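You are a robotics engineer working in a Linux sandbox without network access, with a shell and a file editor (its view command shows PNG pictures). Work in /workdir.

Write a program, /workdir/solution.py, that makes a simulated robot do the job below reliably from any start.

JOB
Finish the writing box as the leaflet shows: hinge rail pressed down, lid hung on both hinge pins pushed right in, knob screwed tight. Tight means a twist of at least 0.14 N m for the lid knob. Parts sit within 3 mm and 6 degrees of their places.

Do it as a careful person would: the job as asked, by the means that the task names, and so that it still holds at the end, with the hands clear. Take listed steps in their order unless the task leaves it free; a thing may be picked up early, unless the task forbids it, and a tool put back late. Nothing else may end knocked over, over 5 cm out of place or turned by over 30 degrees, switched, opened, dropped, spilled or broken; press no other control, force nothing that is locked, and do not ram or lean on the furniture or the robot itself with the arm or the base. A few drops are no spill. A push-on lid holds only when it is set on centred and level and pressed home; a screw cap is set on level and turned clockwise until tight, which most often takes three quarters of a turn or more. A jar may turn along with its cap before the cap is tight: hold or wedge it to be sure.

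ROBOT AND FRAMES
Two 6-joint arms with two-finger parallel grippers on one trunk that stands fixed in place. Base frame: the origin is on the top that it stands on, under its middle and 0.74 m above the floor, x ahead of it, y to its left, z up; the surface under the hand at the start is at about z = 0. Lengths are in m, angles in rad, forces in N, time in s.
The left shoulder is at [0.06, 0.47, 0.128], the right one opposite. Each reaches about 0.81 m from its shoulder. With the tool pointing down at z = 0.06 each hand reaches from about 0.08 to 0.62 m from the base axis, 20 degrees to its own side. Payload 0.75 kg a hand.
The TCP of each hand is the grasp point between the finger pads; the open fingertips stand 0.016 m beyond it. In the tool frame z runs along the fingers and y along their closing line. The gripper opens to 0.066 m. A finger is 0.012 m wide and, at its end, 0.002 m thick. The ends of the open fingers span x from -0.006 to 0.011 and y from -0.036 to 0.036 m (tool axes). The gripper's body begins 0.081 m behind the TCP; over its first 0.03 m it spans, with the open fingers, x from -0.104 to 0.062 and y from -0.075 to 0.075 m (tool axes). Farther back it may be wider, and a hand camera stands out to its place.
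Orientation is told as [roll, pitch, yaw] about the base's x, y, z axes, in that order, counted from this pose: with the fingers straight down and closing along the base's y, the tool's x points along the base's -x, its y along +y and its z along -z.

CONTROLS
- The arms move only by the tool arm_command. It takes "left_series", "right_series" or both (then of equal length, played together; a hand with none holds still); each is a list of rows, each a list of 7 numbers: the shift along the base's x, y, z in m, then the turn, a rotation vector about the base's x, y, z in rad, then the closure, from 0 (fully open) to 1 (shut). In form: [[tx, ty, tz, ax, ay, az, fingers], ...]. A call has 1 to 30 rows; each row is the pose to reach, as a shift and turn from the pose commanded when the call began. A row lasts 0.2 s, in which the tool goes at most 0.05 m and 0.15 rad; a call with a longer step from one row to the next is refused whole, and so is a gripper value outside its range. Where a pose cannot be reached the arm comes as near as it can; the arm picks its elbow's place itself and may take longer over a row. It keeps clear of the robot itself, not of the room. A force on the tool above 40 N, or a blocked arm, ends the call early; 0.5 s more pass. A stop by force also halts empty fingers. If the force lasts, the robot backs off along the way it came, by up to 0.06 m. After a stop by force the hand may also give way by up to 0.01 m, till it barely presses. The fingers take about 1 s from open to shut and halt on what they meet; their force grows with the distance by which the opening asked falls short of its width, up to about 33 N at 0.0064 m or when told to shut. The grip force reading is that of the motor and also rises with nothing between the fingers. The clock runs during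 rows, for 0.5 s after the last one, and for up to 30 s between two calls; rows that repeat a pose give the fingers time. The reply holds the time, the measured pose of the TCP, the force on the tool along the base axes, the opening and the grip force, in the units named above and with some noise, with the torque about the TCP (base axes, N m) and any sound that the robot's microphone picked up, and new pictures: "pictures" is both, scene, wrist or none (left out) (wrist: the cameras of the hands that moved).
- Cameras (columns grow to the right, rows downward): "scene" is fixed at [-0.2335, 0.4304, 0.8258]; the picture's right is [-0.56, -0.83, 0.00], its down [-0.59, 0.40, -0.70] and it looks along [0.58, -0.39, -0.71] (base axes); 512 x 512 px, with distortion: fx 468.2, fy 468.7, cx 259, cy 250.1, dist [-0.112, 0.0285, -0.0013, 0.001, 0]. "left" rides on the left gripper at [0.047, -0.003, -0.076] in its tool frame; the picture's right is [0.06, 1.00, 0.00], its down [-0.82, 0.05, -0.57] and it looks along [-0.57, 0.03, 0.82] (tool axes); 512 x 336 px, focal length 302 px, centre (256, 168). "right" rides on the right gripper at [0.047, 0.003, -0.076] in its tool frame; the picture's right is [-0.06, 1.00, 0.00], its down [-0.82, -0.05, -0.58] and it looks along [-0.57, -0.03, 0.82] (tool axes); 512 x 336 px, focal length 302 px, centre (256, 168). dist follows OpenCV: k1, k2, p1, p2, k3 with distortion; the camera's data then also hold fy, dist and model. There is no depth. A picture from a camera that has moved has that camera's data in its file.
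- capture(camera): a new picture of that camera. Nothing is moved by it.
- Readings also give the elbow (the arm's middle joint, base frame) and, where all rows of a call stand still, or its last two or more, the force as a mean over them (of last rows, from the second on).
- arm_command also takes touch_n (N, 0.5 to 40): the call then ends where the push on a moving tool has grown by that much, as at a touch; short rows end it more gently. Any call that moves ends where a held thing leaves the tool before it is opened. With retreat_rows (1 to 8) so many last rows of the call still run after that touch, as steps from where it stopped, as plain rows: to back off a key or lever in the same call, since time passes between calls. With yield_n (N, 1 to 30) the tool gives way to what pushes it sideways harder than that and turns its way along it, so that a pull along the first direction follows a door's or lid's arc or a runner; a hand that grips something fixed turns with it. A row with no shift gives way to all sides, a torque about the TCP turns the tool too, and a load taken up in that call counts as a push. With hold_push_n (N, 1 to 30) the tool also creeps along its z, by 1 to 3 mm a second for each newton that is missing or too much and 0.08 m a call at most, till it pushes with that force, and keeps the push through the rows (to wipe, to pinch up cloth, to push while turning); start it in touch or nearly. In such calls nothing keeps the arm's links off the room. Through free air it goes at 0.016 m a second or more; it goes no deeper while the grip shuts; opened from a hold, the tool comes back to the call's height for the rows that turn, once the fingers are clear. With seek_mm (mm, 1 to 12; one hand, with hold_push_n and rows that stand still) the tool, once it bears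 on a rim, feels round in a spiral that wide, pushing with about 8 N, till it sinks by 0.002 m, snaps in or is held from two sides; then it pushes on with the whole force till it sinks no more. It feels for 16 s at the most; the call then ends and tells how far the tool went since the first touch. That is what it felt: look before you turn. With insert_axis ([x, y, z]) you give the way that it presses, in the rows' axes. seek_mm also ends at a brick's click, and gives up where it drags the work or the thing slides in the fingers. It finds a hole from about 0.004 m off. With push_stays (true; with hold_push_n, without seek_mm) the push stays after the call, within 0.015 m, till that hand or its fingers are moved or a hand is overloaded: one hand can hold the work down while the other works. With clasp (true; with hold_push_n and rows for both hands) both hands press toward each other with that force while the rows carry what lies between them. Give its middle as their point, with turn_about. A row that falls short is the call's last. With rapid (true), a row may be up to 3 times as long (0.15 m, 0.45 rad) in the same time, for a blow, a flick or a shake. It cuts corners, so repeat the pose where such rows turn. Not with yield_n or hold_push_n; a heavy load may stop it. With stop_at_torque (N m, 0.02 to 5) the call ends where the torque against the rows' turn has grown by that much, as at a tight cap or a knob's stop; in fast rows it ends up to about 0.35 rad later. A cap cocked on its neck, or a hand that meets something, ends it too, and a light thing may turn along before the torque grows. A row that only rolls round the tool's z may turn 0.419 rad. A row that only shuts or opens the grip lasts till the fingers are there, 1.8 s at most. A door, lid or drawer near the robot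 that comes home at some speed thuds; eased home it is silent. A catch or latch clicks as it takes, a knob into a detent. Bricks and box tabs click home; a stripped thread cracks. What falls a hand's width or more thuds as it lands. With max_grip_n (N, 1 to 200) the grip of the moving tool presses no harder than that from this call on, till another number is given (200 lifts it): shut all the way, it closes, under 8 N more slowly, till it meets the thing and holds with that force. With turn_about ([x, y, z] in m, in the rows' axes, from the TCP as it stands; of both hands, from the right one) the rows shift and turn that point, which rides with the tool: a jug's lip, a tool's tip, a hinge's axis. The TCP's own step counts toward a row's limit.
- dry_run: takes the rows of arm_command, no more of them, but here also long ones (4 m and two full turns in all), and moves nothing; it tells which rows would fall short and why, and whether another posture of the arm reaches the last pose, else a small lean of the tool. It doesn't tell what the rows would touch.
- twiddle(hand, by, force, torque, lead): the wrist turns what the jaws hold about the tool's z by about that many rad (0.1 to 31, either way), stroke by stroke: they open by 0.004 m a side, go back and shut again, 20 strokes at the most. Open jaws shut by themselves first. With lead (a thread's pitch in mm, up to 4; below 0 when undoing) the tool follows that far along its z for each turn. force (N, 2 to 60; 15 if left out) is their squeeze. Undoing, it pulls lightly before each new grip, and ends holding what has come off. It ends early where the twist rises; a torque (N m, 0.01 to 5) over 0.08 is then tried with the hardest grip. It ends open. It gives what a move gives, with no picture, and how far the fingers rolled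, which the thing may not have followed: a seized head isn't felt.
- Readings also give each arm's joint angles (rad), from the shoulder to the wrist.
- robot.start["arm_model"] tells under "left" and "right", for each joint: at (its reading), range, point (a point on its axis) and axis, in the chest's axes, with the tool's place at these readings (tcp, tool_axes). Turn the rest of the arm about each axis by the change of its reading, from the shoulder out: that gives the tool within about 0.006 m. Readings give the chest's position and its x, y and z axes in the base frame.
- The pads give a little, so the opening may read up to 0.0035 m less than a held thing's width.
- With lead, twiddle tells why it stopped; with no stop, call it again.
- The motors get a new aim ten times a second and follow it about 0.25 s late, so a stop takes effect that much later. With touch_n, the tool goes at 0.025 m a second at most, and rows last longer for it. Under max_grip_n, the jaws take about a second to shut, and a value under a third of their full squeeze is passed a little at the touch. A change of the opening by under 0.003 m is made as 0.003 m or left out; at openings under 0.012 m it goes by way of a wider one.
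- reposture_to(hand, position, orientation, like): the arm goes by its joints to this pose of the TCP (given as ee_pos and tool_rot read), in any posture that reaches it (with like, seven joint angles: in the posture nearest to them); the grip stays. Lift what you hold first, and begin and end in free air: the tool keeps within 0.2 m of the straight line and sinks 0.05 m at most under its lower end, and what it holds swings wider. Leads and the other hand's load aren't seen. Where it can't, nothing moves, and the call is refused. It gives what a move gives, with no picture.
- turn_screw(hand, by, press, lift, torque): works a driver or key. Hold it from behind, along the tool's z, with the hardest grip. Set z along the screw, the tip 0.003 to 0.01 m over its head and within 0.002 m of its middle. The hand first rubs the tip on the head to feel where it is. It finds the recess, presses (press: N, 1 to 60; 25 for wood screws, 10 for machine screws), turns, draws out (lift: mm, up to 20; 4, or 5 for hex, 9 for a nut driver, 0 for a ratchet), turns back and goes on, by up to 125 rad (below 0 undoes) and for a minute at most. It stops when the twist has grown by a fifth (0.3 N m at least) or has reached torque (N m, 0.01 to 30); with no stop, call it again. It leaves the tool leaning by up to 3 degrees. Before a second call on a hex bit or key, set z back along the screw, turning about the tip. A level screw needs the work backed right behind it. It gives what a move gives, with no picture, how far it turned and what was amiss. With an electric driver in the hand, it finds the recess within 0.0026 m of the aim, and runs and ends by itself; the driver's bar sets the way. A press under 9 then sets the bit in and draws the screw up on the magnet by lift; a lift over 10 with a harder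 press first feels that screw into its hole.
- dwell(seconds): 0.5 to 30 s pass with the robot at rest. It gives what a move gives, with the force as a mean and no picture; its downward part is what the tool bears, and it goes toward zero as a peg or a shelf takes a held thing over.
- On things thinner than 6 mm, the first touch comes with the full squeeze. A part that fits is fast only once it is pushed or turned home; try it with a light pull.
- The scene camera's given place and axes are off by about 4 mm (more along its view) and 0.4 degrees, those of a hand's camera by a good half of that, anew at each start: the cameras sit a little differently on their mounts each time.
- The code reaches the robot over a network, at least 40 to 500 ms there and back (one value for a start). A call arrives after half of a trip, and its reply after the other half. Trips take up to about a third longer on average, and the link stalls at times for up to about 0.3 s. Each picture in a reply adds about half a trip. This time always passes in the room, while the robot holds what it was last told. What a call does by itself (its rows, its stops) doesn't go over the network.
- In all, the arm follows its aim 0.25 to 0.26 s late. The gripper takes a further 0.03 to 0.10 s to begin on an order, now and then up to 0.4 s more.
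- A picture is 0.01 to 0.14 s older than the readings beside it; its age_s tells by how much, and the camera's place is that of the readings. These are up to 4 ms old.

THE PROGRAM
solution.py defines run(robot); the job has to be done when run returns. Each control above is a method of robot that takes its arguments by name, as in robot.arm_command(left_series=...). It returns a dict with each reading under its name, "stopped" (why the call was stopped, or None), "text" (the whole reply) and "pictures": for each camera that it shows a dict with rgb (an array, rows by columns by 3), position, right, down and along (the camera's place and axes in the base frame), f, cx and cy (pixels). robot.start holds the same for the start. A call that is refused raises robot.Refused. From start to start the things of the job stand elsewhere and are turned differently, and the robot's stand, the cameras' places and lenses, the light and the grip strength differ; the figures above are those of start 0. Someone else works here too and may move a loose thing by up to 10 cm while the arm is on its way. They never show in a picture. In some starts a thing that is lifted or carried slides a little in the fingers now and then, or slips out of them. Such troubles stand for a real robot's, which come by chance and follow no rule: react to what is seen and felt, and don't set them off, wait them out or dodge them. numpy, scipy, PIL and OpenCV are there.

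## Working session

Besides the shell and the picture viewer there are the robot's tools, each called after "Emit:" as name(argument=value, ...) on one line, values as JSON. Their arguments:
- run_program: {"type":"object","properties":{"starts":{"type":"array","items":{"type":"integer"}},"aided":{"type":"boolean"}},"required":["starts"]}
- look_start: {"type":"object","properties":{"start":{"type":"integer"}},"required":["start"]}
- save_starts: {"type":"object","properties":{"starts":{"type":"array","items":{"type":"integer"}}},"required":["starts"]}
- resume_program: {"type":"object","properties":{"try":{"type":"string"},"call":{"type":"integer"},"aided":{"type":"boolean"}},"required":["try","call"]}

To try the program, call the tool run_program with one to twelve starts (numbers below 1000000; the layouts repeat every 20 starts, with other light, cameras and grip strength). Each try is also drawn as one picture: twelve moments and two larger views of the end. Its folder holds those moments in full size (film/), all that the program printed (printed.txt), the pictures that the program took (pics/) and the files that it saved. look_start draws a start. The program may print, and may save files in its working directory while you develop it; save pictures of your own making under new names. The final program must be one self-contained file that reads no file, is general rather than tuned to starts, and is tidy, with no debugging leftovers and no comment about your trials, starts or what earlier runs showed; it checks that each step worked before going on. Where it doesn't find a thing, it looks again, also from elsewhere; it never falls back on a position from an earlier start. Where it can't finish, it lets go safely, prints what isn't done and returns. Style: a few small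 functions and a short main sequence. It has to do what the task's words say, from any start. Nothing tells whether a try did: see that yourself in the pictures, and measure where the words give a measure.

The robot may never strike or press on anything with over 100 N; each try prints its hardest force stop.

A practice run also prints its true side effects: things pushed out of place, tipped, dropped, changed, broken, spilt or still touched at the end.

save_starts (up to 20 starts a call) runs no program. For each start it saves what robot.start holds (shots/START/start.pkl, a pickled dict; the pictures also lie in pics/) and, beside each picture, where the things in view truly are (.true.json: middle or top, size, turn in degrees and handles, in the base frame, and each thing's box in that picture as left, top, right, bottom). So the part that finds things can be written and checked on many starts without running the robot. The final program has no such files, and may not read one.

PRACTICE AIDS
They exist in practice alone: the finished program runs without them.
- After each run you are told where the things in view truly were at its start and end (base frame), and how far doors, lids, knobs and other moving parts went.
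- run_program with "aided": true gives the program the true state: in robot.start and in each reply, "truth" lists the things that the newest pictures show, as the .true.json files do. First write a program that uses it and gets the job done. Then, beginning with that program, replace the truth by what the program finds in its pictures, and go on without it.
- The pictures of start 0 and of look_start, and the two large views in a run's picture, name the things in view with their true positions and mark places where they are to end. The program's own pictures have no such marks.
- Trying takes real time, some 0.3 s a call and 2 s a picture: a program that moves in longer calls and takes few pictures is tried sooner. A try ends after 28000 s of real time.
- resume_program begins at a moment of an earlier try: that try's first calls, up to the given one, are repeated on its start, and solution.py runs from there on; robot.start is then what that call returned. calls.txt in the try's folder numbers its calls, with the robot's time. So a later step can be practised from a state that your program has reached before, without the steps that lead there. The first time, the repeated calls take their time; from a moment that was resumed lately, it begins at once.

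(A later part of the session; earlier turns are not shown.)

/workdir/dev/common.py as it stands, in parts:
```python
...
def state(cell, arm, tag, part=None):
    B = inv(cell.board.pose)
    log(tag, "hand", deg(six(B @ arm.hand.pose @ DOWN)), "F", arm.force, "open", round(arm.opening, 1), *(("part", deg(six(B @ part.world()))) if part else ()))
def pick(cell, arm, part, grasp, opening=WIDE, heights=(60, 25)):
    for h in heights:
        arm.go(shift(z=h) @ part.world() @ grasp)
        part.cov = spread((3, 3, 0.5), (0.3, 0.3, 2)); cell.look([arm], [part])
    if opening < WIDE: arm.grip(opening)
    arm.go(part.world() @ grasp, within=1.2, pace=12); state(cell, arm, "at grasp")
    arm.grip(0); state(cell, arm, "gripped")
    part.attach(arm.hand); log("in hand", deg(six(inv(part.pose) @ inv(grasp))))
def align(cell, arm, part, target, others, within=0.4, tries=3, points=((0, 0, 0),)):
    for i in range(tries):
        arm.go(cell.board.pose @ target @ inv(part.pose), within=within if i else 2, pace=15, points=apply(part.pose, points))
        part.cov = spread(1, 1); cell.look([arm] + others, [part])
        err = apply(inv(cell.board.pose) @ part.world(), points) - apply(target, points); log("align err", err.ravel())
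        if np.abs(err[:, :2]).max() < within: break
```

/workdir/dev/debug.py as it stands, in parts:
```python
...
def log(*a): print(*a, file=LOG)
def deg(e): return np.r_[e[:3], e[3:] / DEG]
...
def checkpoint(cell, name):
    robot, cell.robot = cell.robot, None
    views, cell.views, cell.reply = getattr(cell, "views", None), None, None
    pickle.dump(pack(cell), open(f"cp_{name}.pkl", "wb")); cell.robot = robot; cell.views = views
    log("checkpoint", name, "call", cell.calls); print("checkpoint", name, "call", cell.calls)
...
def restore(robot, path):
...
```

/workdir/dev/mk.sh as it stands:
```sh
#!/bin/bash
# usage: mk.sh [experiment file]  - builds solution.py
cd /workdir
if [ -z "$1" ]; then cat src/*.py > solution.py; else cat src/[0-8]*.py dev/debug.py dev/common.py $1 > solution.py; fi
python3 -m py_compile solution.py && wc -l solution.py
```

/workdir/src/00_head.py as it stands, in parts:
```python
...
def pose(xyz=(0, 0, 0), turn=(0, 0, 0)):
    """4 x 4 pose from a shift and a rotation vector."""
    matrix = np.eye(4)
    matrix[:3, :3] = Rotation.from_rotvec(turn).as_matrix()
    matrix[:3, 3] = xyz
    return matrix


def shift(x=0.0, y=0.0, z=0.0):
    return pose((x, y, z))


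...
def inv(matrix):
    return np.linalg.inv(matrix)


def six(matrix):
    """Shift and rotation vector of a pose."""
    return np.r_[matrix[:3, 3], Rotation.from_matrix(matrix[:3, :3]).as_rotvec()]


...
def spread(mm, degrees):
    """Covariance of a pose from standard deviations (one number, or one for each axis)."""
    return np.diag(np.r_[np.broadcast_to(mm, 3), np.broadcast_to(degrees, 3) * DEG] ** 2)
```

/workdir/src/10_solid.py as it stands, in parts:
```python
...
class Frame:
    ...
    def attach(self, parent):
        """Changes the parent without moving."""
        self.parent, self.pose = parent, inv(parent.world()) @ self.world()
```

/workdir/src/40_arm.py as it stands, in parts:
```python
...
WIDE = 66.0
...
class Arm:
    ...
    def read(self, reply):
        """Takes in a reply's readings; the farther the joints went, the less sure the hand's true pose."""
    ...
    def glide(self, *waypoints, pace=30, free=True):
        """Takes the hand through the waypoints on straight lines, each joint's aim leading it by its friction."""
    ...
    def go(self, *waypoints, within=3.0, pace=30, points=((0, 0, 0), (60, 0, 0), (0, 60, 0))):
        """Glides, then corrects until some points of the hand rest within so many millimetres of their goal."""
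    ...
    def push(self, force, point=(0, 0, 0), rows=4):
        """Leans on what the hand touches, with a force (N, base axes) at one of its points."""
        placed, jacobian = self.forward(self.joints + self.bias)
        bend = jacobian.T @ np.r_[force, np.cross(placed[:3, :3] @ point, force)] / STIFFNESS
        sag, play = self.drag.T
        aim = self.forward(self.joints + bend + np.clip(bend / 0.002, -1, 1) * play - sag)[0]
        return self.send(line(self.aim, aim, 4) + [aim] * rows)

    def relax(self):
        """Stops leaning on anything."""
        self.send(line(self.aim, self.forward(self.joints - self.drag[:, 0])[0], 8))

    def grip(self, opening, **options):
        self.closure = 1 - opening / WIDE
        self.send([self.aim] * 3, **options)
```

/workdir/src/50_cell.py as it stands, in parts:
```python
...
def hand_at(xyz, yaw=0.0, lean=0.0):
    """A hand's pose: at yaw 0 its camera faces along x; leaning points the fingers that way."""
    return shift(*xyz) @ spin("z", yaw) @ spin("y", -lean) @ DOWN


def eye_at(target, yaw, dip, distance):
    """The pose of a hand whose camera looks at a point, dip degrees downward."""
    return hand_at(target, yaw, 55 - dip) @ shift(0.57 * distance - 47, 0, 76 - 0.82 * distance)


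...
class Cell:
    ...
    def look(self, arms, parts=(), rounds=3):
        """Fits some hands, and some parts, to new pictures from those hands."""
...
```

View /workdir/runs/014_start1/L020.jpg

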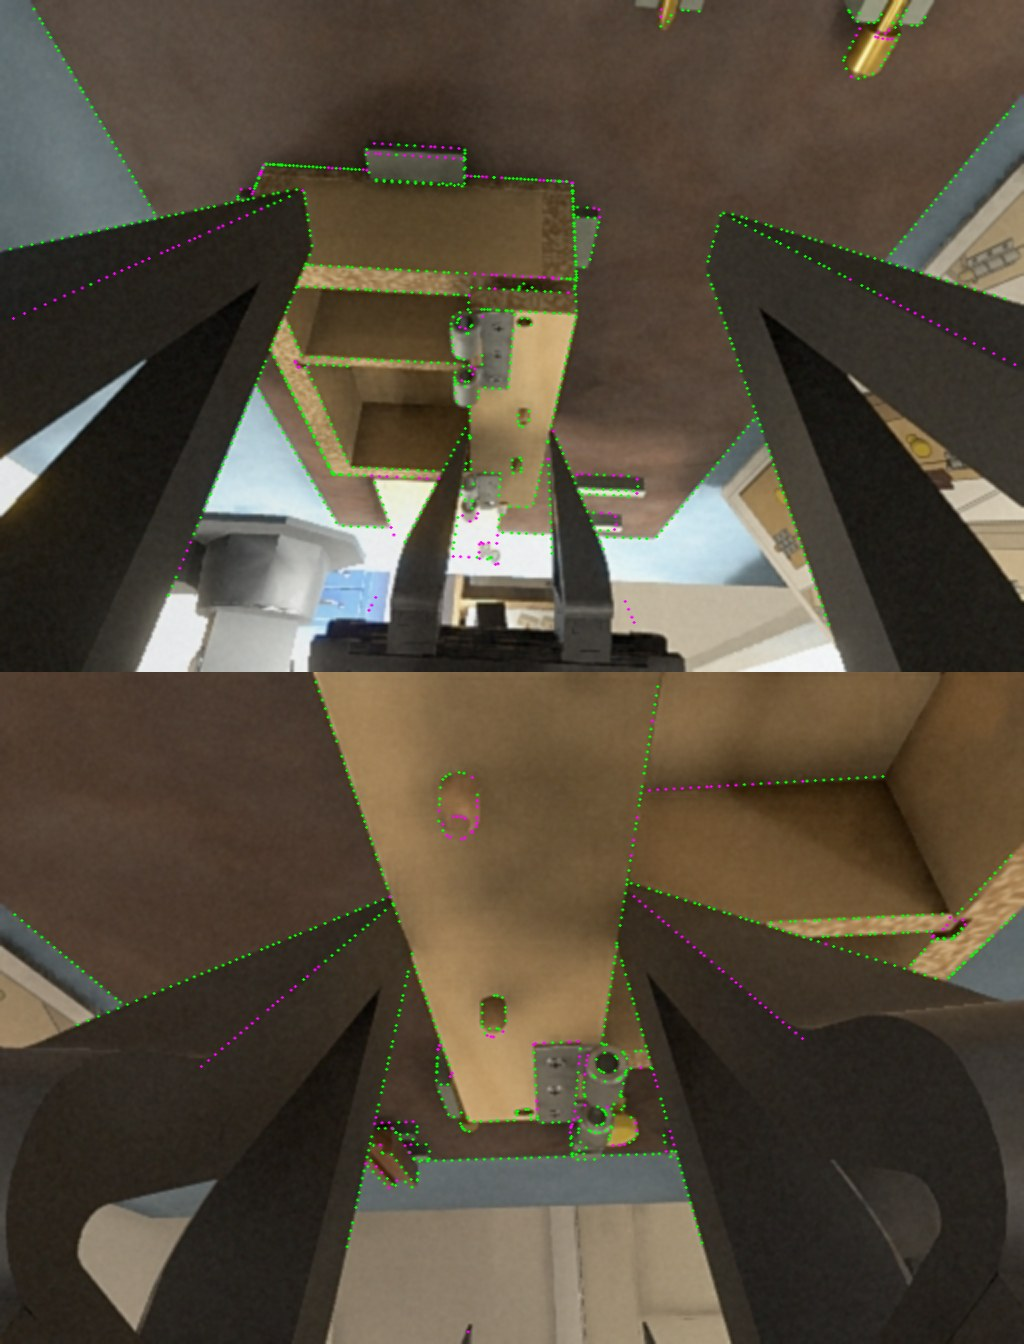

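```bash
cd /workdir; cat > dev/e5.py <<'E'
def run(robot):
    cell = restore(robot, "/workdir/runs/014_start1/cp_r_done.pkl"); B = cell.board.pose; L, R = cell.arms; P = cell.lid
    cell.rail.pose = shift(-21.8, 0, 65)
    L.go(B @ eye_at((-30, 70, 75), -90, 40, 230), pace=45); cell.look([L])
    pick(cell, R, P, hand_at((-49.4, 0, 16), 60, 12) @ shift(-2.5, 0, -10), 24)
    R.glide(shift(z=80) @ R.hand.pose, pace=15); state(cell, R, "lifted")
    seat = shift(-21.8, 0, 65); ends = ((0, -70, 0), (0, 70, 0))
    align(cell, R, P, shift(-11, 0, 40) @ seat, [L], 2, 1, ends)
    align(cell, R, P, shift(-11, 0, 4) @ seat, [L], 0.5, 4, ends)
    checkpoint(cell, "l")
    for x, z in ((-11, 1), (-11, -1), (-7, -1), (-3, -1), (0, -1), (2, -1), (3, -1)):
        T = B @ shift(x, 0, z) @ seat @ inv(P.pose)
        R.glide(T, pace=3, free=False); state(cell, R, f"x {x} z {z}", P)
    P.cov = spread(1, 1); cell.look([L, R], [P])
    R.relax(); state(cell, R, "relax", P)
    R.grip(24); P.attach(cell.board); R.go(shift(z=50) @ R.hand.pose); R.grip(WIDE)
    P.cov = spread(2, 1); cell.look([L, R], [P])
    checkpoint(cell, "l_done")
    print(R.limits, [k for k in robot.start if not k.startswith(("left", "right"))])
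E
dev/mk.sh dev/e5.py
```

```text
828 solution.py
```

Emit:
resume_program(try="014_start1", call=111, aided=true)

```text
start 1: the program crashed; ended at 222 s after 13 calls; force stops 0; side effects: none; picture: runs/015_start1/film.png
truly, at the start (base frame, m): box partition middle [0.255, 0.3, 0.039], turned -90.0 degrees; box lid middle [0.274, -0.24, 0.037], turned -90.0 degrees; pen rest middle [0.41, 0.312, 0.031], turned -90.0 degrees; hinge pin middle [0.35, 0.209, 0.033], turned 0.0 degrees; hinge pin middle [0.41, 0.199, 0.033], turned 180.0 degrees; hinge rail middle [0.402, -0.24, 0.037], turned -90.0 degrees; lid knob middle [0.273, 0.261, 0.027], turned -175.0 degrees
truly, at the end (base frame, m): box partition middle [0.274, 0.04, 0.042], turned -90.0 degrees; box lid middle [0.269, -0.21, 0.037], turned -91.0 degrees; hinge pin middle [0.35, 0.209, 0.033], turned 0.0 degrees; hinge pin middle [0.41, 0.199, 0.033], turned 180.0 degrees; hinge rail middle [0.314, 0.01, 0.075], turned -90.0 degrees; lid knob middle [0.273, 0.261, 0.027], turned -175.0 degrees; plywood writing box middle [0.275, 0.009, 0.044], turned -90.0 degrees; hinged box board middle [0.32, 0.01, 0.018], turned -90.0 degrees; writing box leaflet middle [0.608, -0.032, 0.133], turned -90.0 degrees
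Traceback (most recent call last):
  File "solution.py", line 817, in run
    align(cell, R, P, shift(-11, 0, 40) @ seat, [L], 2, 1, ends)
    ~~~~~^^^^^^^^^^^^^^^^^^^^^^^^^^^^^^^^^^^^^^^^^^^^^^^^^^^^^^^
  File "solution.py", line 806, in align
    arm.go(cell.board.pose @ target @ inv(part.pose), within=within if i else 2, pace=15, points=apply(part.pose, points))
    ~~~~~~^^^^^^^^^^^^^^^^^^^^^^^^^^^^^^^^^^^^^^^^^^^^^^^^^^^^^^^^^^^^^^^^^^^^^^^^^^^^^^^^^^^^^^^^^^^^^^^^^^^^^^^^^^^^^^^^
  File "solution.py", line 586, in go
    self.glide(*waypoints, pace=pace)
    ~~~~~~~~~~^^^^^^^^^^^^^^^^^^^^^^^
  File "solution.py", line 570, in glide
    raise Trouble(f"the {self.side} arm stopped: {stopped}")
<run_path>.Trouble: the right arm stopped: stopped in row 6 (right hand): the held thing left the tool; the commanded pose is now the measured one
```

```bash
cd /workdir; cut -c1-250 runs/015_start1/log.txt; ls runs/015_start1/film; tail -15 runs/015_start1/calls.txt | cut -c1-200
```

```text
look 23 call 113 t 0.9
    left moved [ 0.93  0.62  0.   -0.1   0.18 -0.16] sd [0.08 0.14 0.11 0.04 0.02 0.02] board:260/297 box:338/386 partition:46/54 hinge rail:245/267 left pin:2/5 right pin:28/36 lid:39/75
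look 24 call 116 t 0.9
    right moved [ 3.08 -2.48 -2.13  0.1  -0.39 -0.04] sd [0.08 0.14 0.09 0.04 0.03 0.02] board:294/339 box:127/151 partition:33/36 hinge rail:200/222 right pin:5/8 pen rest:17/21 lid:268/300
    lid moved [-0.71 -0.29  0.2   0.08  0.32 -0.22] sd [0.12 0.13 0.2  0.13 0.17 0.09] at [  -1.71 -250.29   35.5     0.08    0.32   -0.22]
look 25 call 118 t 0.8
    right moved [-0.4   0.57  0.3  -0.03  0.06  0.06] sd [0.12 0.23 0.15 0.06 0.05 0.06] board:167/196 box:158/179 partition:22/25 hinge rail:150/164 lid:300/352
    lid moved [-0.15  0.53 -0.15 -0.04 -0.13  0.07] sd [0.18 0.13 0.17 0.09 0.13 0.09] at [  -1.86 -249.76   35.35    0.05    0.19   -0.16]
at grasp hand [ -51.15 -248.86   62.22    6.5   -10.73   59.55] F [-0.7  0.2 -0.4] open 23.8
gripped hand [ -51.14 -248.75   62.32    6.54  -10.78   59.66] F [-0.66 -0.19 -0.12] open 3.6
in hand [-0.16  0.7   0.49  0.13  0.03  0.08]
lifted hand [ -51.05 -249.19  141.38    6.35  -10.66   59.36] F [-0.5 -0.3 -2. ] open 3.6
   STOP call 124 stopped in row 6 (right hand): the held thing left the tool; the commanded pose is now the measured one
   text call 124 stopped in row 6 (right hand): the held thing left the tool; the commanded pose is now the measured one
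00_126s.png
01_133s.png
02_140s.png
03_149s.png
04_157s.png
05_165s.png
06_175s.png
07_184s.png
08_194s.png
09_204s.png
10_216s.png
11_222s.png
110 194.5 s capture
111 195.1 s capture
112 197.6 s arm_command
113 198.0 s capture
114 202.0 s arm_command
115 203.9 s arm_command
116 204.3 s capture
117 207.0 s arm_command
118 207.4 s capture
119 210.1 s arm_command
120 212.3 s arm_command
121 214.3 s arm_command
122 216.2 s arm_command
123 219.1 s arm_command
124 221.6 s arm_command
```

View /workdir/runs/015_start1/film.png

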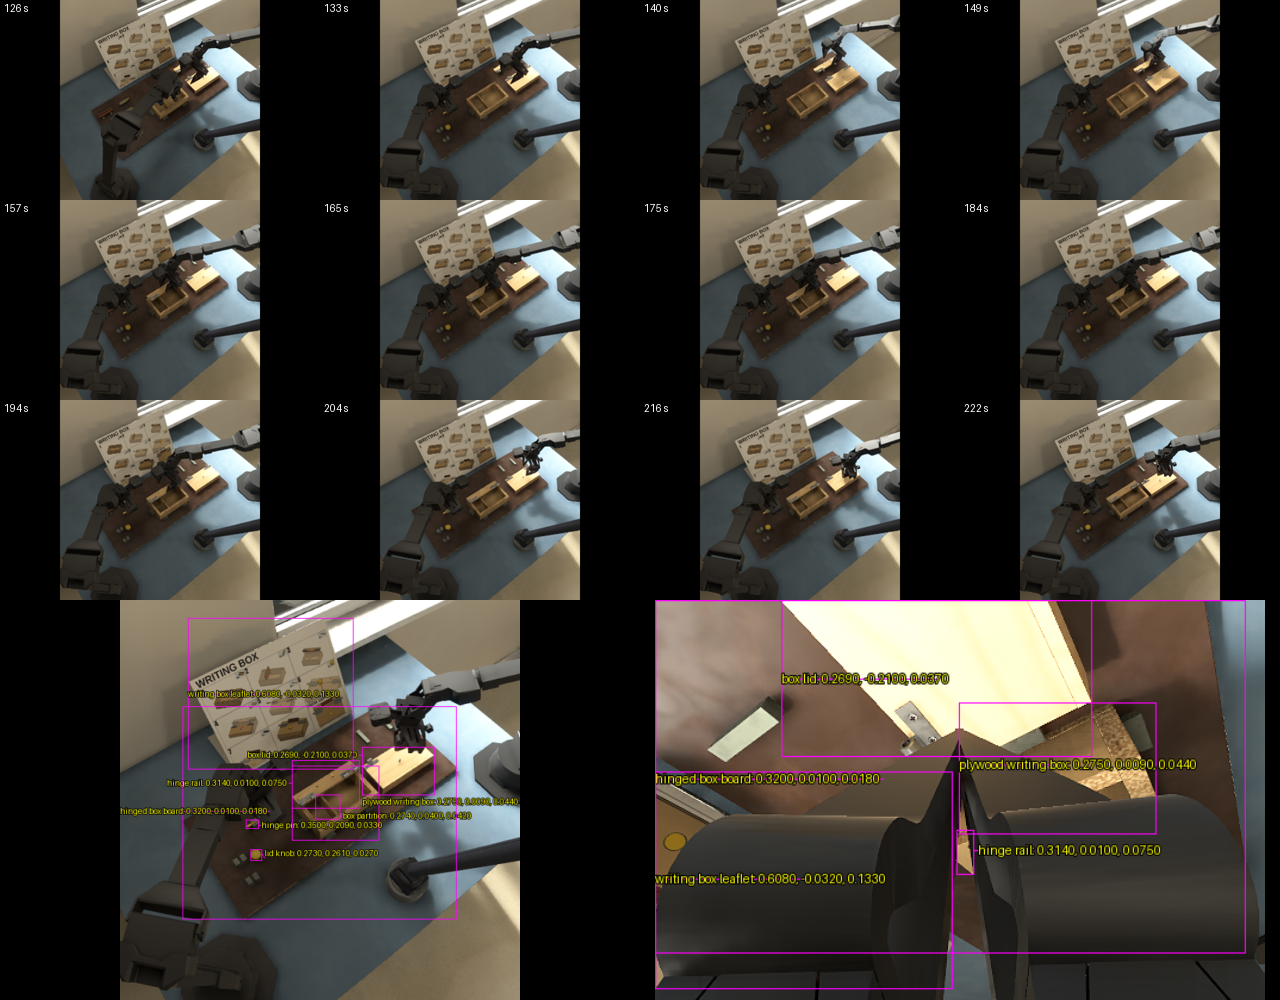

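```bash
cd /workdir; cat > dev/e5b.py <<'E'
def run(robot):
    cell = restore(robot, "/workdir/runs/014_start1/cp_r_done.pkl"); B = cell.board.pose; L, R = cell.arms; P = cell.lid
    cell.rail.pose = shift(-21.8, 0, 65)
    L.go(B @ eye_at((-30, -100, 75), -90, 30, 330), pace=45); cell.look([L])
    pick(cell, R, P, hand_at((-49.4, 0, 16), 60, 12) @ shift(-2.5, 0, -10), 24)
    log("grasp force", cell.reply["right_grasp_force"])
    try:
      for step in ((0, 0, 10), (0, 0, 20), (0, 0, 0.1), (0, 0, 40), (0, 20, 0), (0, 40, 0), (0, -60, 0), (0, 60, 0), (0, -60, 0)):
        R.glide(shift(*step) @ R.hand.pose, pace=15); state(cell, R, "lifted")
        P.cov = spread(1, 3); cell.look([R, L], [P]); log("grasp force", cell.reply["right_grasp_force"], "in hand", deg(six(P.pose)))
    except Trouble as e: print(e)
E
dev/mk.sh dev/e5b.py
```

```text
820 solution.py
```

Emit:
resume_program(try="014_start1", call=111, aided=true)

```text
start 1: the program ran to its end; ended at 249 s after 37 calls; force stops 0; side effects: hb lid is still touched; picture: runs/016_start1/film.png
truly, at the start (base frame, m): box partition middle [0.255, 0.3, 0.039], turned -90.0 degrees; box lid middle [0.274, -0.24, 0.037], turned -90.0 degrees; pen rest middle [0.41, 0.312, 0.031], turned -90.0 degrees; hinge pin middle [0.35, 0.209, 0.033], turned 0.0 degrees; hinge pin middle [0.41, 0.199, 0.033], turned 180.0 degrees; hinge rail middle [0.402, -0.24, 0.037], turned -90.0 degrees; lid knob middle [0.273, 0.261, 0.027], turned -175.0 degrees
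truly, at the end (base frame, m): box partition middle [0.274, 0.04, 0.042], turned -90.0 degrees; box lid middle [0.272, -0.24, 0.103], turned -90.0 degrees; hinge pin middle [0.35, 0.209, 0.033], turned 0.0 degrees; hinge rail middle [0.314, 0.01, 0.075], turned -90.0 degrees; lid knob middle [0.273, 0.261, 0.027], turned -175.0 degrees; plywood writing box middle [0.275, 0.009, 0.044], turned -90.0 degrees; hinged box board middle [0.32, 0.01, 0.018], turned -90.0 degrees; writing box leaflet middle [0.608, -0.032, 0.133], turned -90.0 degrees
```

```bash
cd /workdir; grep -v "left moved\|right moved" runs/016_start1/log.txt | cut -c1-250
```

```text
look 23 call 113 t 0.8
look 24 call 116 t 0.9
    lid moved [-0.77 -0.34  0.25  0.05  0.29 -0.29] sd [0.12 0.15 0.2  0.13 0.16 0.09] at [  -1.77 -250.34   35.55    0.05    0.29   -0.29]
look 25 call 118 t 1.0
    lid moved [-0.06  0.55 -0.13 -0.12 -0.04  0.06] sd [0.18 0.13 0.17 0.09 0.13 0.09] at [  -1.83 -249.79   35.42   -0.07    0.26   -0.22]
at grasp hand [ -50.55 -249.37   62.38    6.27  -10.96   59.47] F [ 1.1  0.9 -0.6] open 23.8
gripped hand [ -50.75 -249.25   62.39    6.31  -10.92   59.42] F [ 1.19  0.81 -0.01] open 3.6
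in hand [ 0.28 -0.05  0.66  0.14 -0.25 -0.13]
grasp force 32.9
lifted hand [ -52.45 -249.6    71.2     6.38  -10.38   59.86] F [ 0.   0.5 -1.8] open 3.6
look 26 call 124 t 1.6
    lid moved [ 0.58 -0.44 -0.02  0.32  0.06 -0.08] sd [0.05 0.07 0.09 0.08 0.13 0.08] at [  -3.04 -250.1    43.47   -0.01    0.58   -0.02]
grasp force 33.0 in hand [ -18.    -43.23   31.41   84.6  -146.56   -8.42]
lifted hand [ -52.15 -249.87   90.46    6.16  -10.68   59.41] F [-0.2  0.3 -2.3] open 3.6
look 27 call 127 t 1.7
    lid moved [ 0.01 -0.01 -0.02  0.   -0.09  0.05] sd [0.06 0.08 0.1  0.09 0.13 0.08] at [  -3.02 -251.3    63.07   -0.1     0.42   -0.21]
grasp force 33.1 in hand [ -18.    -43.24   31.43   84.56 -146.67   -8.48]
lifted hand [ -52.11 -249.9    90.54    6.15  -10.66   59.47] F [-0.5 -1.  -2.6] open 3.6
look 28 call 130 t 1.7
    lid moved [ 0.01  0.02 -0.02 -0.01  0.09 -0.03] sd [0.06 0.08 0.1  0.08 0.13 0.08] at [  -2.54 -250.86   63.35   -0.02    0.46   -0.25]
grasp force 33.1 in hand [ -18.01  -43.24   31.45   84.57 -146.57   -8.43]
lifted hand [ -51.56 -249.32  130.43    6.09  -10.54   59.46] F [ 1.   0.7 -1. ] open 3.6
look 29 call 133 t 1.7
    lid moved [-0.19 -0.13  0.36 -0.35 -0.4  -0.28] sd [0.06 0.09 0.11 0.08 0.13 0.08] at [  -2.01 -250.94  103.37   -0.28    0.18   -0.31]
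grasp force 33.4 in hand [ -17.88  -43.14   31.06   84.94 -146.53   -9.21]
lifted hand [ -51.27 -229.74  128.93    6.37  -10.33   59.57] F [-0.3  0.2 -2.2] open 3.6
look 30 call 136 t 1.7
    lid moved [ 0.15  0.13 -0.31  0.19  0.42  0.15] sd [0.05 0.08 0.09 0.08 0.11 0.07] at [  -2.86 -230.86  101.59   -0.03    0.8    -0.13]
grasp force 33.5 in hand [ -18.    -43.21   31.4    84.68 -146.39   -8.62]
lifted hand [ -52.25 -190.36  126.71    6.39  -10.05   59.54] F [-0.5 -0.7 -1.3] open 3.6
look 31 call 139 t 1.9
    lid moved [-0.49 -0.2   0.59 -0.5  -0.15 -0.4 ] sd [0.07 0.07 0.1  0.08 0.14 0.07] at [  -4.04 -191.57  100.84   -0.82    0.88   -0.75]
grasp force 32.8 in hand [ -17.71  -42.89   30.73   85.07 -146.01   -9.42]
lifted hand [ -53.16 -250.26  128.97    6.41  -10.34   59.62] F [-1.6 -1.5 -2.5] open 3.6
look 32 call 142 t 1.8
    lid moved [ 0.41  0.1  -0.41  0.31  0.07  0.18] sd [0.06 0.09 0.11 0.08 0.12 0.08] at [  -3.44 -251.33  100.51   -0.42    0.82   -0.5 ]
grasp force 32.9 in hand [ -17.91  -43.2    31.19   84.92 -146.22   -8.96]
lifted hand [ -52.52 -189.45  126.91    6.21  -10.12   59.37] F [ 0.1  1.  -1.8] open 3.6
look 33 call 145 t 1.8
    lid moved [ 0.04  0.06 -0.1   0.14 -0.07  0.2 ] sd [0.05 0.07 0.09 0.07 0.12 0.07] at [  -3.66 -190.7   100.85   -0.44    0.77   -0.48]
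grasp force 32.9 in hand [ -17.96  -43.2    31.3    84.73 -146.48   -8.81]
lifted hand [ -52.94 -248.99  129.46    6.12  -10.28   59.75] F [ 0.   0.7 -2.8] open 3.6
look 34 call 148 t 1.7
    lid moved [-1.08 -0.48  1.01 -0.63  0.35 -0.49] sd [0.06 0.09 0.09 0.07 0.15 0.07] at [  -4.63 -250.12  102.24   -1.11    0.83   -0.74]
grasp force 33.1 in hand [ -17.23  -42.51   30.11   85.04 -145.58   -9.4 ]
```

```bash
cd /workdir; python3 - <<'E'
s=open('dev/e5.py').read()
a=s.index("    pick(cell, R, P"); b=s.index("    align(cell, R, P, shift(-11, 0, 4)")
s=s[:a]+'''    seat = shift(-21.8, 0, 65); ends = ((0, -70, 0), (0, 70, 0))
    for attempt in range(3):
        pick(cell, R, P, hand_at((-49.4, 0, 16), 60, 12) @ shift(-2.5, 0, -10), 24)
        try:
            R.glide(shift(z=80) @ R.hand.pose, pace=15); state(cell, R, "lifted")
            align(cell, R, P, shift(-11, 0, 40) @ seat, [L], 2, 1, ends)
            break
        except Trouble as e:
            print(e); R.grip(WIDE); P.attach(cell.board); P.pose[2, 3] = 35.2; P.cov = spread((12, 12, 3), (2, 2, 4)); cell.look([R, L], [P], rounds=4)
'''+s[b:]
open('dev/e5.py','w').write(s)
E
dev/mk.sh dev/e5.py
```

```text
833 solution.py
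```

Emit:
resume_program(try="014_start1", call=111, aided=true)

```text
start 1: the program ran to its end; ended at 268 s after 41 calls; force stops 0; side effects: none; picture: runs/017_start1/film.png
truly, at the start (base frame, m): box partition middle [0.255, 0.3, 0.039], turned -90.0 degrees; box lid middle [0.274, -0.24, 0.037], turned -90.0 degrees; pen rest middle [0.41, 0.312, 0.031], turned -90.0 degrees; hinge pin middle [0.35, 0.209, 0.033], turned 0.0 degrees; hinge pin middle [0.41, 0.199, 0.033], turned 180.0 degrees; hinge rail middle [0.402, -0.24, 0.037], turned -90.0 degrees; lid knob middle [0.273, 0.261, 0.027], turned -175.0 degrees
truly, at the end (base frame, m): box lid middle [0.254, 0.009, 0.067], turned -90.0 degrees; pen rest middle [0.41, 0.312, 0.031], turned -90.0 degrees; hinge pin middle [0.35, 0.209, 0.033], turned 0.0 degrees; hinge pin middle [0.41, 0.199, 0.033], turned 180.0 degrees; hinge rail middle [0.314, 0.01, 0.075], turned -90.0 degrees; lid knob middle [0.273, 0.261, 0.027], turned -175.0 degrees; plywood writing box middle [0.275, 0.009, 0.044], turned -90.0 degrees; hinged box board middle [0.32, 0.01, 0.018], turned -90.0 degrees; writing box leaflet middle [0.608, -0.032, 0.133], turned -90.0 degrees
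checkpoint l call 137
checkpoint l_done call 152
[[-3.05  3.05]
 [-1.82  1.22]
 [ 0.03  3.11]
 [-3.05  3.05]
 [-1.83  2.2 ]
 [-3.05  3.05]] ['stopped', 'text', 'clock', 'chest position', 'chest axes', 'taken', 'truth', 'pictures', 'arm_model']
```

```bash
cd /workdir; grep -v "left moved\|right moved" runs/017_start1/log.txt | cut -c1-250
```

```text
look 23 call 113 t 0.8
look 24 call 116 t 0.9
    lid moved [-0.74 -0.32  0.3   0.13  0.24 -0.23] sd [0.12 0.16 0.21 0.13 0.16 0.09] at [  -1.74 -250.32   35.6     0.13    0.24   -0.23]
look 25 call 118 t 1.0
    lid moved [-0.05  0.55 -0.23 -0.16  0.01  0.17] sd [0.17 0.13 0.16 0.09 0.13 0.09] at [  -1.78 -249.77   35.38   -0.03    0.26   -0.07]
at grasp hand [ -51.85 -249.84   61.3     6.2   -10.51   59.48] F [-0.9 -0.1 -1.1] open 23.8
gripped hand [ -51.76 -249.94   61.51    6.21  -10.52   59.6 ] F [-0.49 -0.09 -0.12] open 3.6
in hand [-0.89 -0.73 -0.41 -0.18  0.03 -0.11]
lifted hand [ -51.86 -250.74  140.74    6.1   -10.54   59.68] F [-2.3 -1.5 -2.4] open 3.6
look 26 call 128 t 2.0
    lid moved [-0.2  -0.38  0.1   0.03 -0.22 -0.16] sd [0.05 0.06 0.08 0.06 0.11 0.05] at [-37.26  -1.22 106.8    0.36  -0.26  -0.28]
align err [-4.8  -1.22  1.36 -4.12 -1.22  2.24]
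look 27 call 131 t 2.1
    lid moved [ 0.   -0.02 -0.03 -0.01  0.11 -0.04] sd [0.05 0.06 0.08 0.06 0.12 0.05] at [-34.31  -0.53  69.82  -0.27   0.2    0.09]
align err [-1.4  -0.53  1.15 -1.62 -0.53  0.5 ]
look 28 call 137 t 2.0
    lid moved [-0.01 -0.04 -0.03 -0.03  0.06 -0.02] sd [0.04 0.06 0.08 0.06 0.11 0.05] at [-32.7   -0.45  68.15  -0.02   0.08  -0.17]
align err [-0.1  -0.45 -0.83  0.31 -0.45 -0.88]
checkpoint l call 137
x -11 z 1 hand [-81.96   0.38  93.2    6.22 -10.86  60.03] F [ 0.8  1.9 -1.6] open 3.6 part [-32.05   0.53  67.39   0.1   -0.11   0.13]
x -11 z -1 hand [-82.05  -0.03  91.7    6.21 -10.87  60.01] F [-0.1 -0.2 -2.4] open 3.6 part [-32.14   0.11  65.9    0.1   -0.11   0.11]
x -7 z -1 hand [-79.87  -0.55  91.44   6.22 -10.75  60.09] F [-1.1 -3.  -2. ] open 3.6 part [-30.    -0.36  65.55   0.04  -0.02   0.19]
x -3 z -1 hand [-76.53   0.01  91.37   6.41 -10.8   60.09] F [ 0.2  0.6 -1.2] open 3.6 part [-26.68   0.29  65.45   0.22   0.03   0.22]
x 0 z -1 hand [-72.7   -0.76  92.06   6.12 -10.71  59.94] F [-0.9 -4.9 -2.6] open 3.6 part [-22.83  -0.75  66.17  -0.05  -0.02   0.04]
x 2 z -1 hand [-71.35  -0.31  91.64   6.17 -10.98  60.02] F [-1.1 -2.1 -2. ] open 3.6 part [-21.38  -0.17  65.93   0.11  -0.22   0.11]
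x 3 z -1 hand [-70.88  -0.67  91.91   6.28 -10.66  60.24] F [-1.5 -3.7 -3.7] open 3.6 part [-21.06  -0.34  65.94   0.04   0.07   0.35]
look 29 call 146 t 2.4
    lid moved [-0.13 -0.15 -0.22 -0.15  0.15 -0.09] sd [0.05 0.07 0.09 0.06 0.12 0.06] at [-21.2   -0.46  65.73  -0.14   0.2    0.12]
relax hand [-70.41  -0.3   92.21   6.23 -10.67  60.05] F [ 0.1  2.1 -3.2] open 3.6 part [-20.7   -0.31  66.03  -0.14   0.2    0.07]
look 30 call 152 t 1.8
    lid moved [-0.46 -0.55 -1.53 -0.05 -0.01  0.14] sd [0.08 0.08 0.12 0.07 0.14 0.06] at [-21.09  -0.54  65.07   0.01   0.09   0.14]
checkpoint l_done call 152
```

View /workdir/runs/017_start1/L030.jpg

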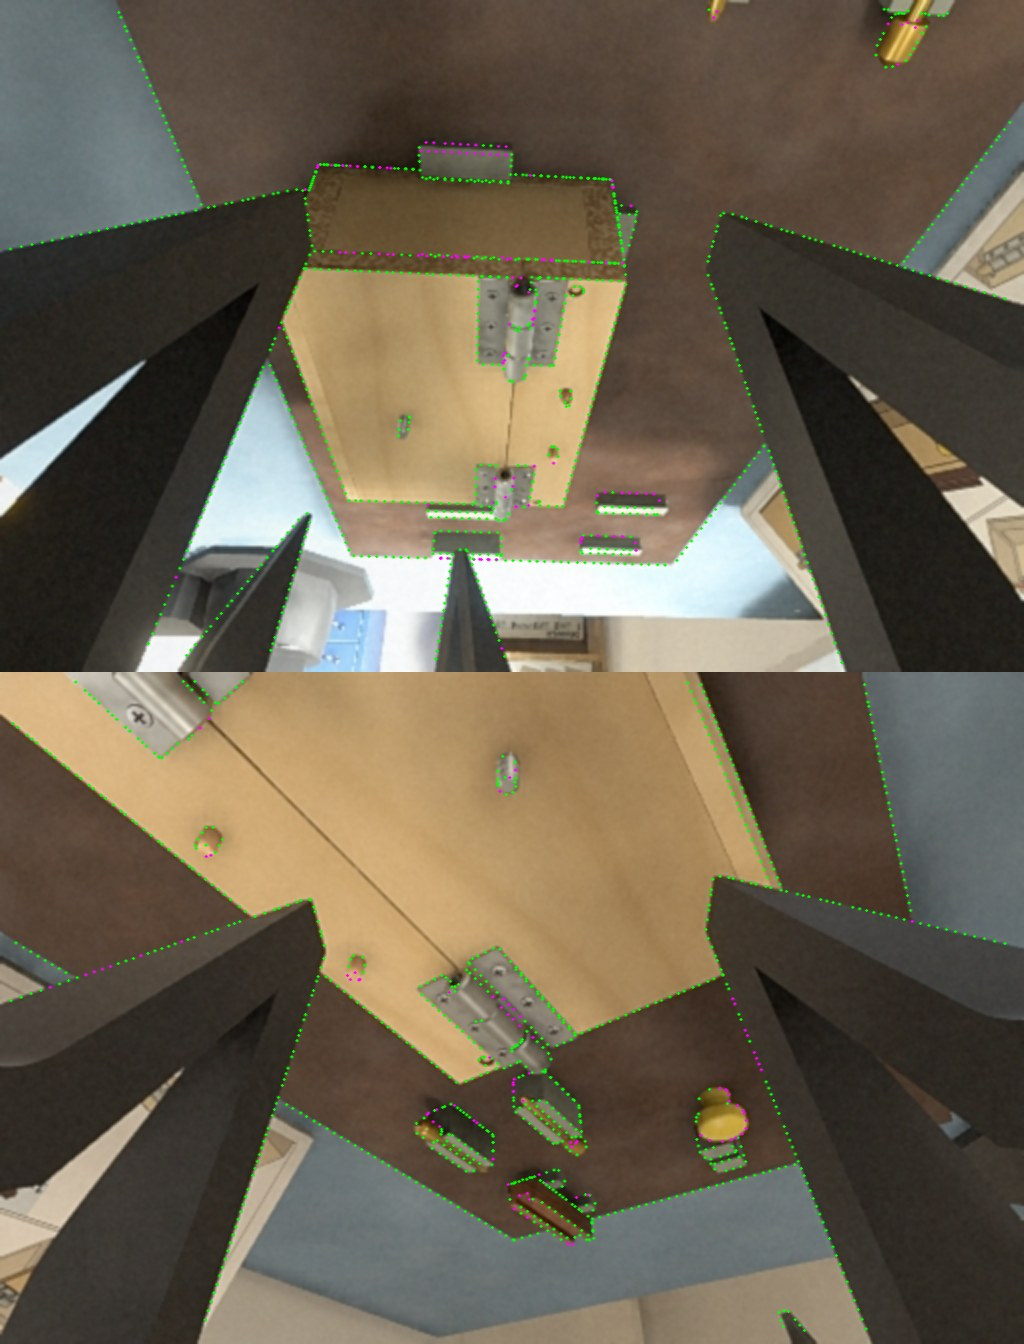

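```bash
cd /workdir; cat > dev/e6.py <<'E'
PAD = shift(-2.5, 0, -10)
def run(robot):
    cell = restore(robot, "/workdir/runs/017_start1/cp_l_done.pkl"); B = cell.board.pose; L, R = cell.arms; P = cell.pins[0]
    R.go(B @ eye_at((-22, 95, 80), 75, 25, 260), pace=45); cell.look([R])
    pick(cell, L, P, hand_at((0, 7, 0), -90, 28) @ PAD, 26)
    L.glide(shift(z=60) @ L.hand.pose, pace=15); state(cell, L, "lifted")
    seat = shift(-21.8, 94.7, 79.5); ends = ((0, -50, 0), (0, 0, 0))
    align(cell, L, P, shift(0, 70, 0) @ seat, [R], 2, 1, ends)
    align(cell, L, P, shift(0, 54, 0) @ seat, [R], 0.6, 4, ends)
    checkpoint(cell, "pin")
    for y in (50, 46, 42, 38, 34, 30, 26, 22, 18, 14, 10, 7, 4, 2, 0, -2):
        T = B @ shift(0, y, 0) @ seat @ inv(P.pose)
        L.glide(T, pace=3, free=False); state(cell, L, f"y {y}", P)
        if L.hand.pose[1, 3] - T[1, 3] > 3: break
    P.cov = spread(1, 2); cell.look([L, R], [P])
    checkpoint(cell, "pin2")
    for f in (4, 8, 12):
        L.push((0, -f, 0), (2.5, 0, 10)); state(cell, L, "push", P)
        P.cov = spread(1, 2); cell.box.cov = spread(2, 2); cell.look([L, R], [P])
    L.relax(); state(cell, L, "relax", P)
E
dev/mk.sh dev/e6.py
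```

```text
829 solution.py
```

Emit:
resume_program(try="017_start1", call=152, aided=true)

```text
start 1: the program ran to its end; ended at 318 s after 32 calls; force stops 0; side effects: hb pin0 is still touched; picture: runs/018_start1/film.png
truly, at the start (base frame, m): box partition middle [0.255, 0.3, 0.039], turned -90.0 degrees; box lid middle [0.274, -0.24, 0.037], turned -90.0 degrees; pen rest middle [0.41, 0.312, 0.031], turned -90.0 degrees; hinge pin middle [0.35, 0.209, 0.033], turned 0.0 degrees; hinge pin middle [0.41, 0.199, 0.033], turned 180.0 degrees; hinge rail middle [0.402, -0.24, 0.037], turned -90.0 degrees; lid knob middle [0.273, 0.261, 0.027], turned -175.0 degrees
truly, at the end (base frame, m): box lid middle [0.254, 0.009, 0.067], turned -90.0 degrees; pen rest middle [0.41, 0.312, 0.031], turned -90.0 degrees; hinge pin middle [0.303, 0.136, 0.079], turned -10.0 degrees; hinge pin middle [0.41, 0.199, 0.033], turned 180.0 degrees; hinge rail middle [0.315, 0.009, 0.075], turned -90.0 degrees; lid knob middle [0.273, 0.261, 0.027], turned -175.0 degrees; plywood writing box middle [0.275, 0.009, 0.044], turned -90.0 degrees; hinged box board middle [0.32, 0.01, 0.018], turned -90.0 degrees; writing box leaflet middle [0.608, -0.032, 0.133], turned -90.0 degrees
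checkpoint pin call 170
checkpoint pin2 call 174
```

```bash
cd /workdir; cat runs/018_start1/log.txt | cut -c1-220
```

```text
look 31 call 155 t 1.0
    right moved [ 0.35  0.   -0.94 -0.09  0.58  0.28] sd [0.07 0.08 0.12 0.03 0.02 0.03] board:266/288 hinge rail:210/229 left pin:13/13 right pin:10/11 pen rest:42/47 lid:153/169 knob:14/26
look 32 call 157 t 1.0
    left moved [-1.24 -1.21 -0.39  0.31  0.3  -0.  ] sd [0.06 0.08 0.1  0.04 0.03 0.02] board:435/521 box:137/181 hinge rail:143/172 left pin:49/70 right pin:37/50 lid:96/108
    left pin moved [ 0.43 -2.31 -0.11  0.15 -0.    0.29] sd [0.09 0.46 0.47 0.27 0.3  0.2 ] at [ 30.63 215.69  33.09   0.15  -0.     0.29]
look 33 call 159 t 0.9
    left moved [ 0.15 -0.18  0.09 -0.02  0.01 -0.04] sd [0.04 0.05 0.07 0.04 0.02 0.02] board:373/472 box:137/175 hinge rail:115/139 left pin:64/81 right pin:22/33 lid:73/86 knob:5/5
    left pin moved [ 0.09  1.93  0.44 -0.19 -0.   -0.46] sd [0.07 0.37 0.39 0.26 0.3  0.16] at [ 30.7  217.61  33.53  -0.03  -0.    -0.17]
at grasp hand [ 30.05 226.94  43.17 -22.17 -22.1  -88.22] F [ 0.4 -1.1 -1.1] open 25.8
gripped hand [ 30.15 226.94  43.27 -22.19 -22.06 -87.97] F [ 0.37 -0.34 -0.31] open 8.6
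in hand [-0.56 -0.2  -0.22 -0.19  0.09  0.19]
lifted hand [ 30.48 227.26 102.56 -22.17 -21.94 -87.4 ] F [ 1.  -0.3 -0.1] open 8.6
look 34 call 167 t 1.9
    left moved [-0.31  0.54  0.4  -0.14 -0.13 -0.05] sd [0.07 0.09 0.11 0.04 0.05 0.03] board:152/171 box:115/145 hinge rail:108/130 left pin:42/60 lid:43/62
    right moved [ 0.04  0.04  0.18  0.06 -0.02  0.03] sd [0.07 0.07 0.12 0.03 0.02 0.03] board:260/288 hinge rail:208/231 left pin:24/27 right pin:7/10 pen rest:42/47 lid:159/173 knob:19/26
    left pin moved [-0.67 -0.33 -0.03 -1.97 -0.04 -0.56] sd [0.06 0.35 0.24 0.39 0.99 0.16] at [-23.39 164.18  81.06  -2.4   -0.4   -0.84]
align err [-2.33 -0.47  3.65 -1.59 -0.52  1.56]
look 35 call 170 t 1.9
    left moved [ 0.55  0.37  0.24 -0.07  0.02  0.07] sd [0.09 0.1  0.11 0.04 0.05 0.04] board:101/138 box:166/195 hinge rail:120/146 left pin:46/65 lid:45/70
    right moved [ 0.13 -0.06 -0.07 -0.03 -0.01 -0.  ] sd [0.06 0.07 0.1  0.03 0.02 0.03] board:256/281 hinge rail:211/227 left pin:21/25 right pin:6/10 pen rest:40/47 lid:151/165 knob:17/26
    left pin moved [ 0.03 -0.27 -0.01 -0.79  0.01  0.1 ] sd [0.07 0.35 0.26 0.37 0.99 0.19] at [-22.16 148.72  78.8   -0.79   0.05   0.07]
align err [-0.3   0.02 -0.01 -0.36  0.02 -0.7 ]
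checkpoint pin call 170
y 50 hand [-21.87 154.52  90.2  -19.93 -20.2  -87.96] F [0.6 0.3 0. ] open 8.6 part [-21.86 145.05  79.98  -0.18  -0.19  -0.23]
y 46 hand [-20.42 154.31  88.76 -19.52 -19.66 -87.36] F [-1.5  5.1 -0.5] open 8.6 part [-20.34 144.94  78.45   0.39   0.04   0.41]
look 36 call 174 t 2.4
    left moved [-0.47  0.2   0.02 -0.01 -0.21  0.02] sd [0.08 0.09 0.1  0.04 0.05 0.04] board:99/142 box:174/199 hinge rail:135/171 left pin:37/50 lid:39/66
    right moved [-0.41  0.17 -0.02  0.01 -0.06 -0.04] sd [0.06 0.07 0.11 0.03 0.02 0.03] board:252/286 hinge rail:203/220 left pin:18/26 right pin:7/10 pen rest:42/48 lid:152/163 knob:18/26
    left pin moved [ 0.6  -0.32 -0.93  2.65 -0.11  3.08] sd [0.09 0.35 0.25 0.33 1.99 0.24] at [-20.17 144.82  77.54   3.02  -0.28   3.52]
checkpoint pin2 call 174
push hand [-20.38 154.42  89.19 -19.37 -20.02 -87.34] F [-1.72  6.39 -1.61] open 8.6 part [-19.64 144.72  77.97   2.91  -0.38   3.57]
look 37 call 177 t 2.2
    left moved [-0.24  0.16 -0.12  0.01  0.02 -0.04] sd [0.08 0.08 0.09 0.03 0.04 0.03] board:97/143 box:163/199 hinge rail:140/175 left pin:37/49 lid:46/72
    right moved [-0.23  0.1  -0.03 -0.   -0.06 -0.01] sd [0.06 0.07 0.1  0.03 0.02 0.03] board:244/270 hinge rail:206/229 left pin:22/26 right pin:10/10 pen rest:43/48 lid:153/170 knob:18/26
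    left pin moved [ 0.04  0.03 -0.32  2.12 -0.    0.57] sd [0.09 0.34 0.24 0.36 1.98 0.25] at [-19.85 144.92  77.53   5.03  -0.31   4.1 ]
push hand [-19.9  154.5   89.68 -19.45 -20.31 -87.64] F [-1.62  9.88 -1.33] open 8.6 part [-19.13 144.8   78.18   4.8   -0.54   3.87]
look 38 call 180 t 2.3
    left moved [-0.24  0.19 -0.58 -0.09 -0.04  0.02] sd [0.08 0.08 0.1  0.04 0.04 0.03] board:89/148 box:176/202 hinge rail:133/164 left pin:38/53 lid:47/69
    right moved [-0.1   0.06 -0.09  0.01 -0.05  0.  ] sd [0.06 0.06 0.1  0.03 0.02 0.03] board:245/271 hinge rail:203/235 left pin:21/23 right pin:9/10 pen rest:42/47 lid:155/171 knob:18/26
    left pin moved [-0.04  0.78  0.66 -0.82 -0.   -0.4 ] sd [0.09 0.33 0.22 0.31 1.98 0.23] at [-19.46 145.69  78.34   3.89  -0.59   3.49]
push hand [-19.4  154.33  89.81 -19.8  -20.73 -87.83] F [-0.99 12.85 -0.27] open 8.6 part [-18.74 145.25  79.11   3.5   -0.65   3.24]
look 39 call 183 t 2.3
    left moved [-0.36  0.47 -0.81 -0.02 -0.29  0.1 ] sd [0.09 0.09 0.1  0.04 0.04 0.04] board:58/146 box:171/204 hinge rail:129/171 left pin:39/54 lid:35/58
    right moved [-0.19  0.15 -0.17  0.03 -0.02 -0.01] sd [0.06 0.07 0.1  0.03 0.02 0.03] board:246/266 hinge rail:198/235 left pin:19/25 right pin:10/11 pen rest:40/46 lid:141/168 knob:18/26
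    left pin moved [ 0.04  0.71  0.24  1.97 -0.03  0.27] sd [0.07 0.38 0.26 0.3  1.97 0.17] at [-19.03 146.42  78.59   5.44  -0.91   3.63]
relax hand [-18.75 155.32  89.01 -19.44 -21.2  -87.79] F [ 1.2 -0.2  0.2] open 8.6 part [-17.98 146.93  78.61   5.38  -1.12   3.68]
```

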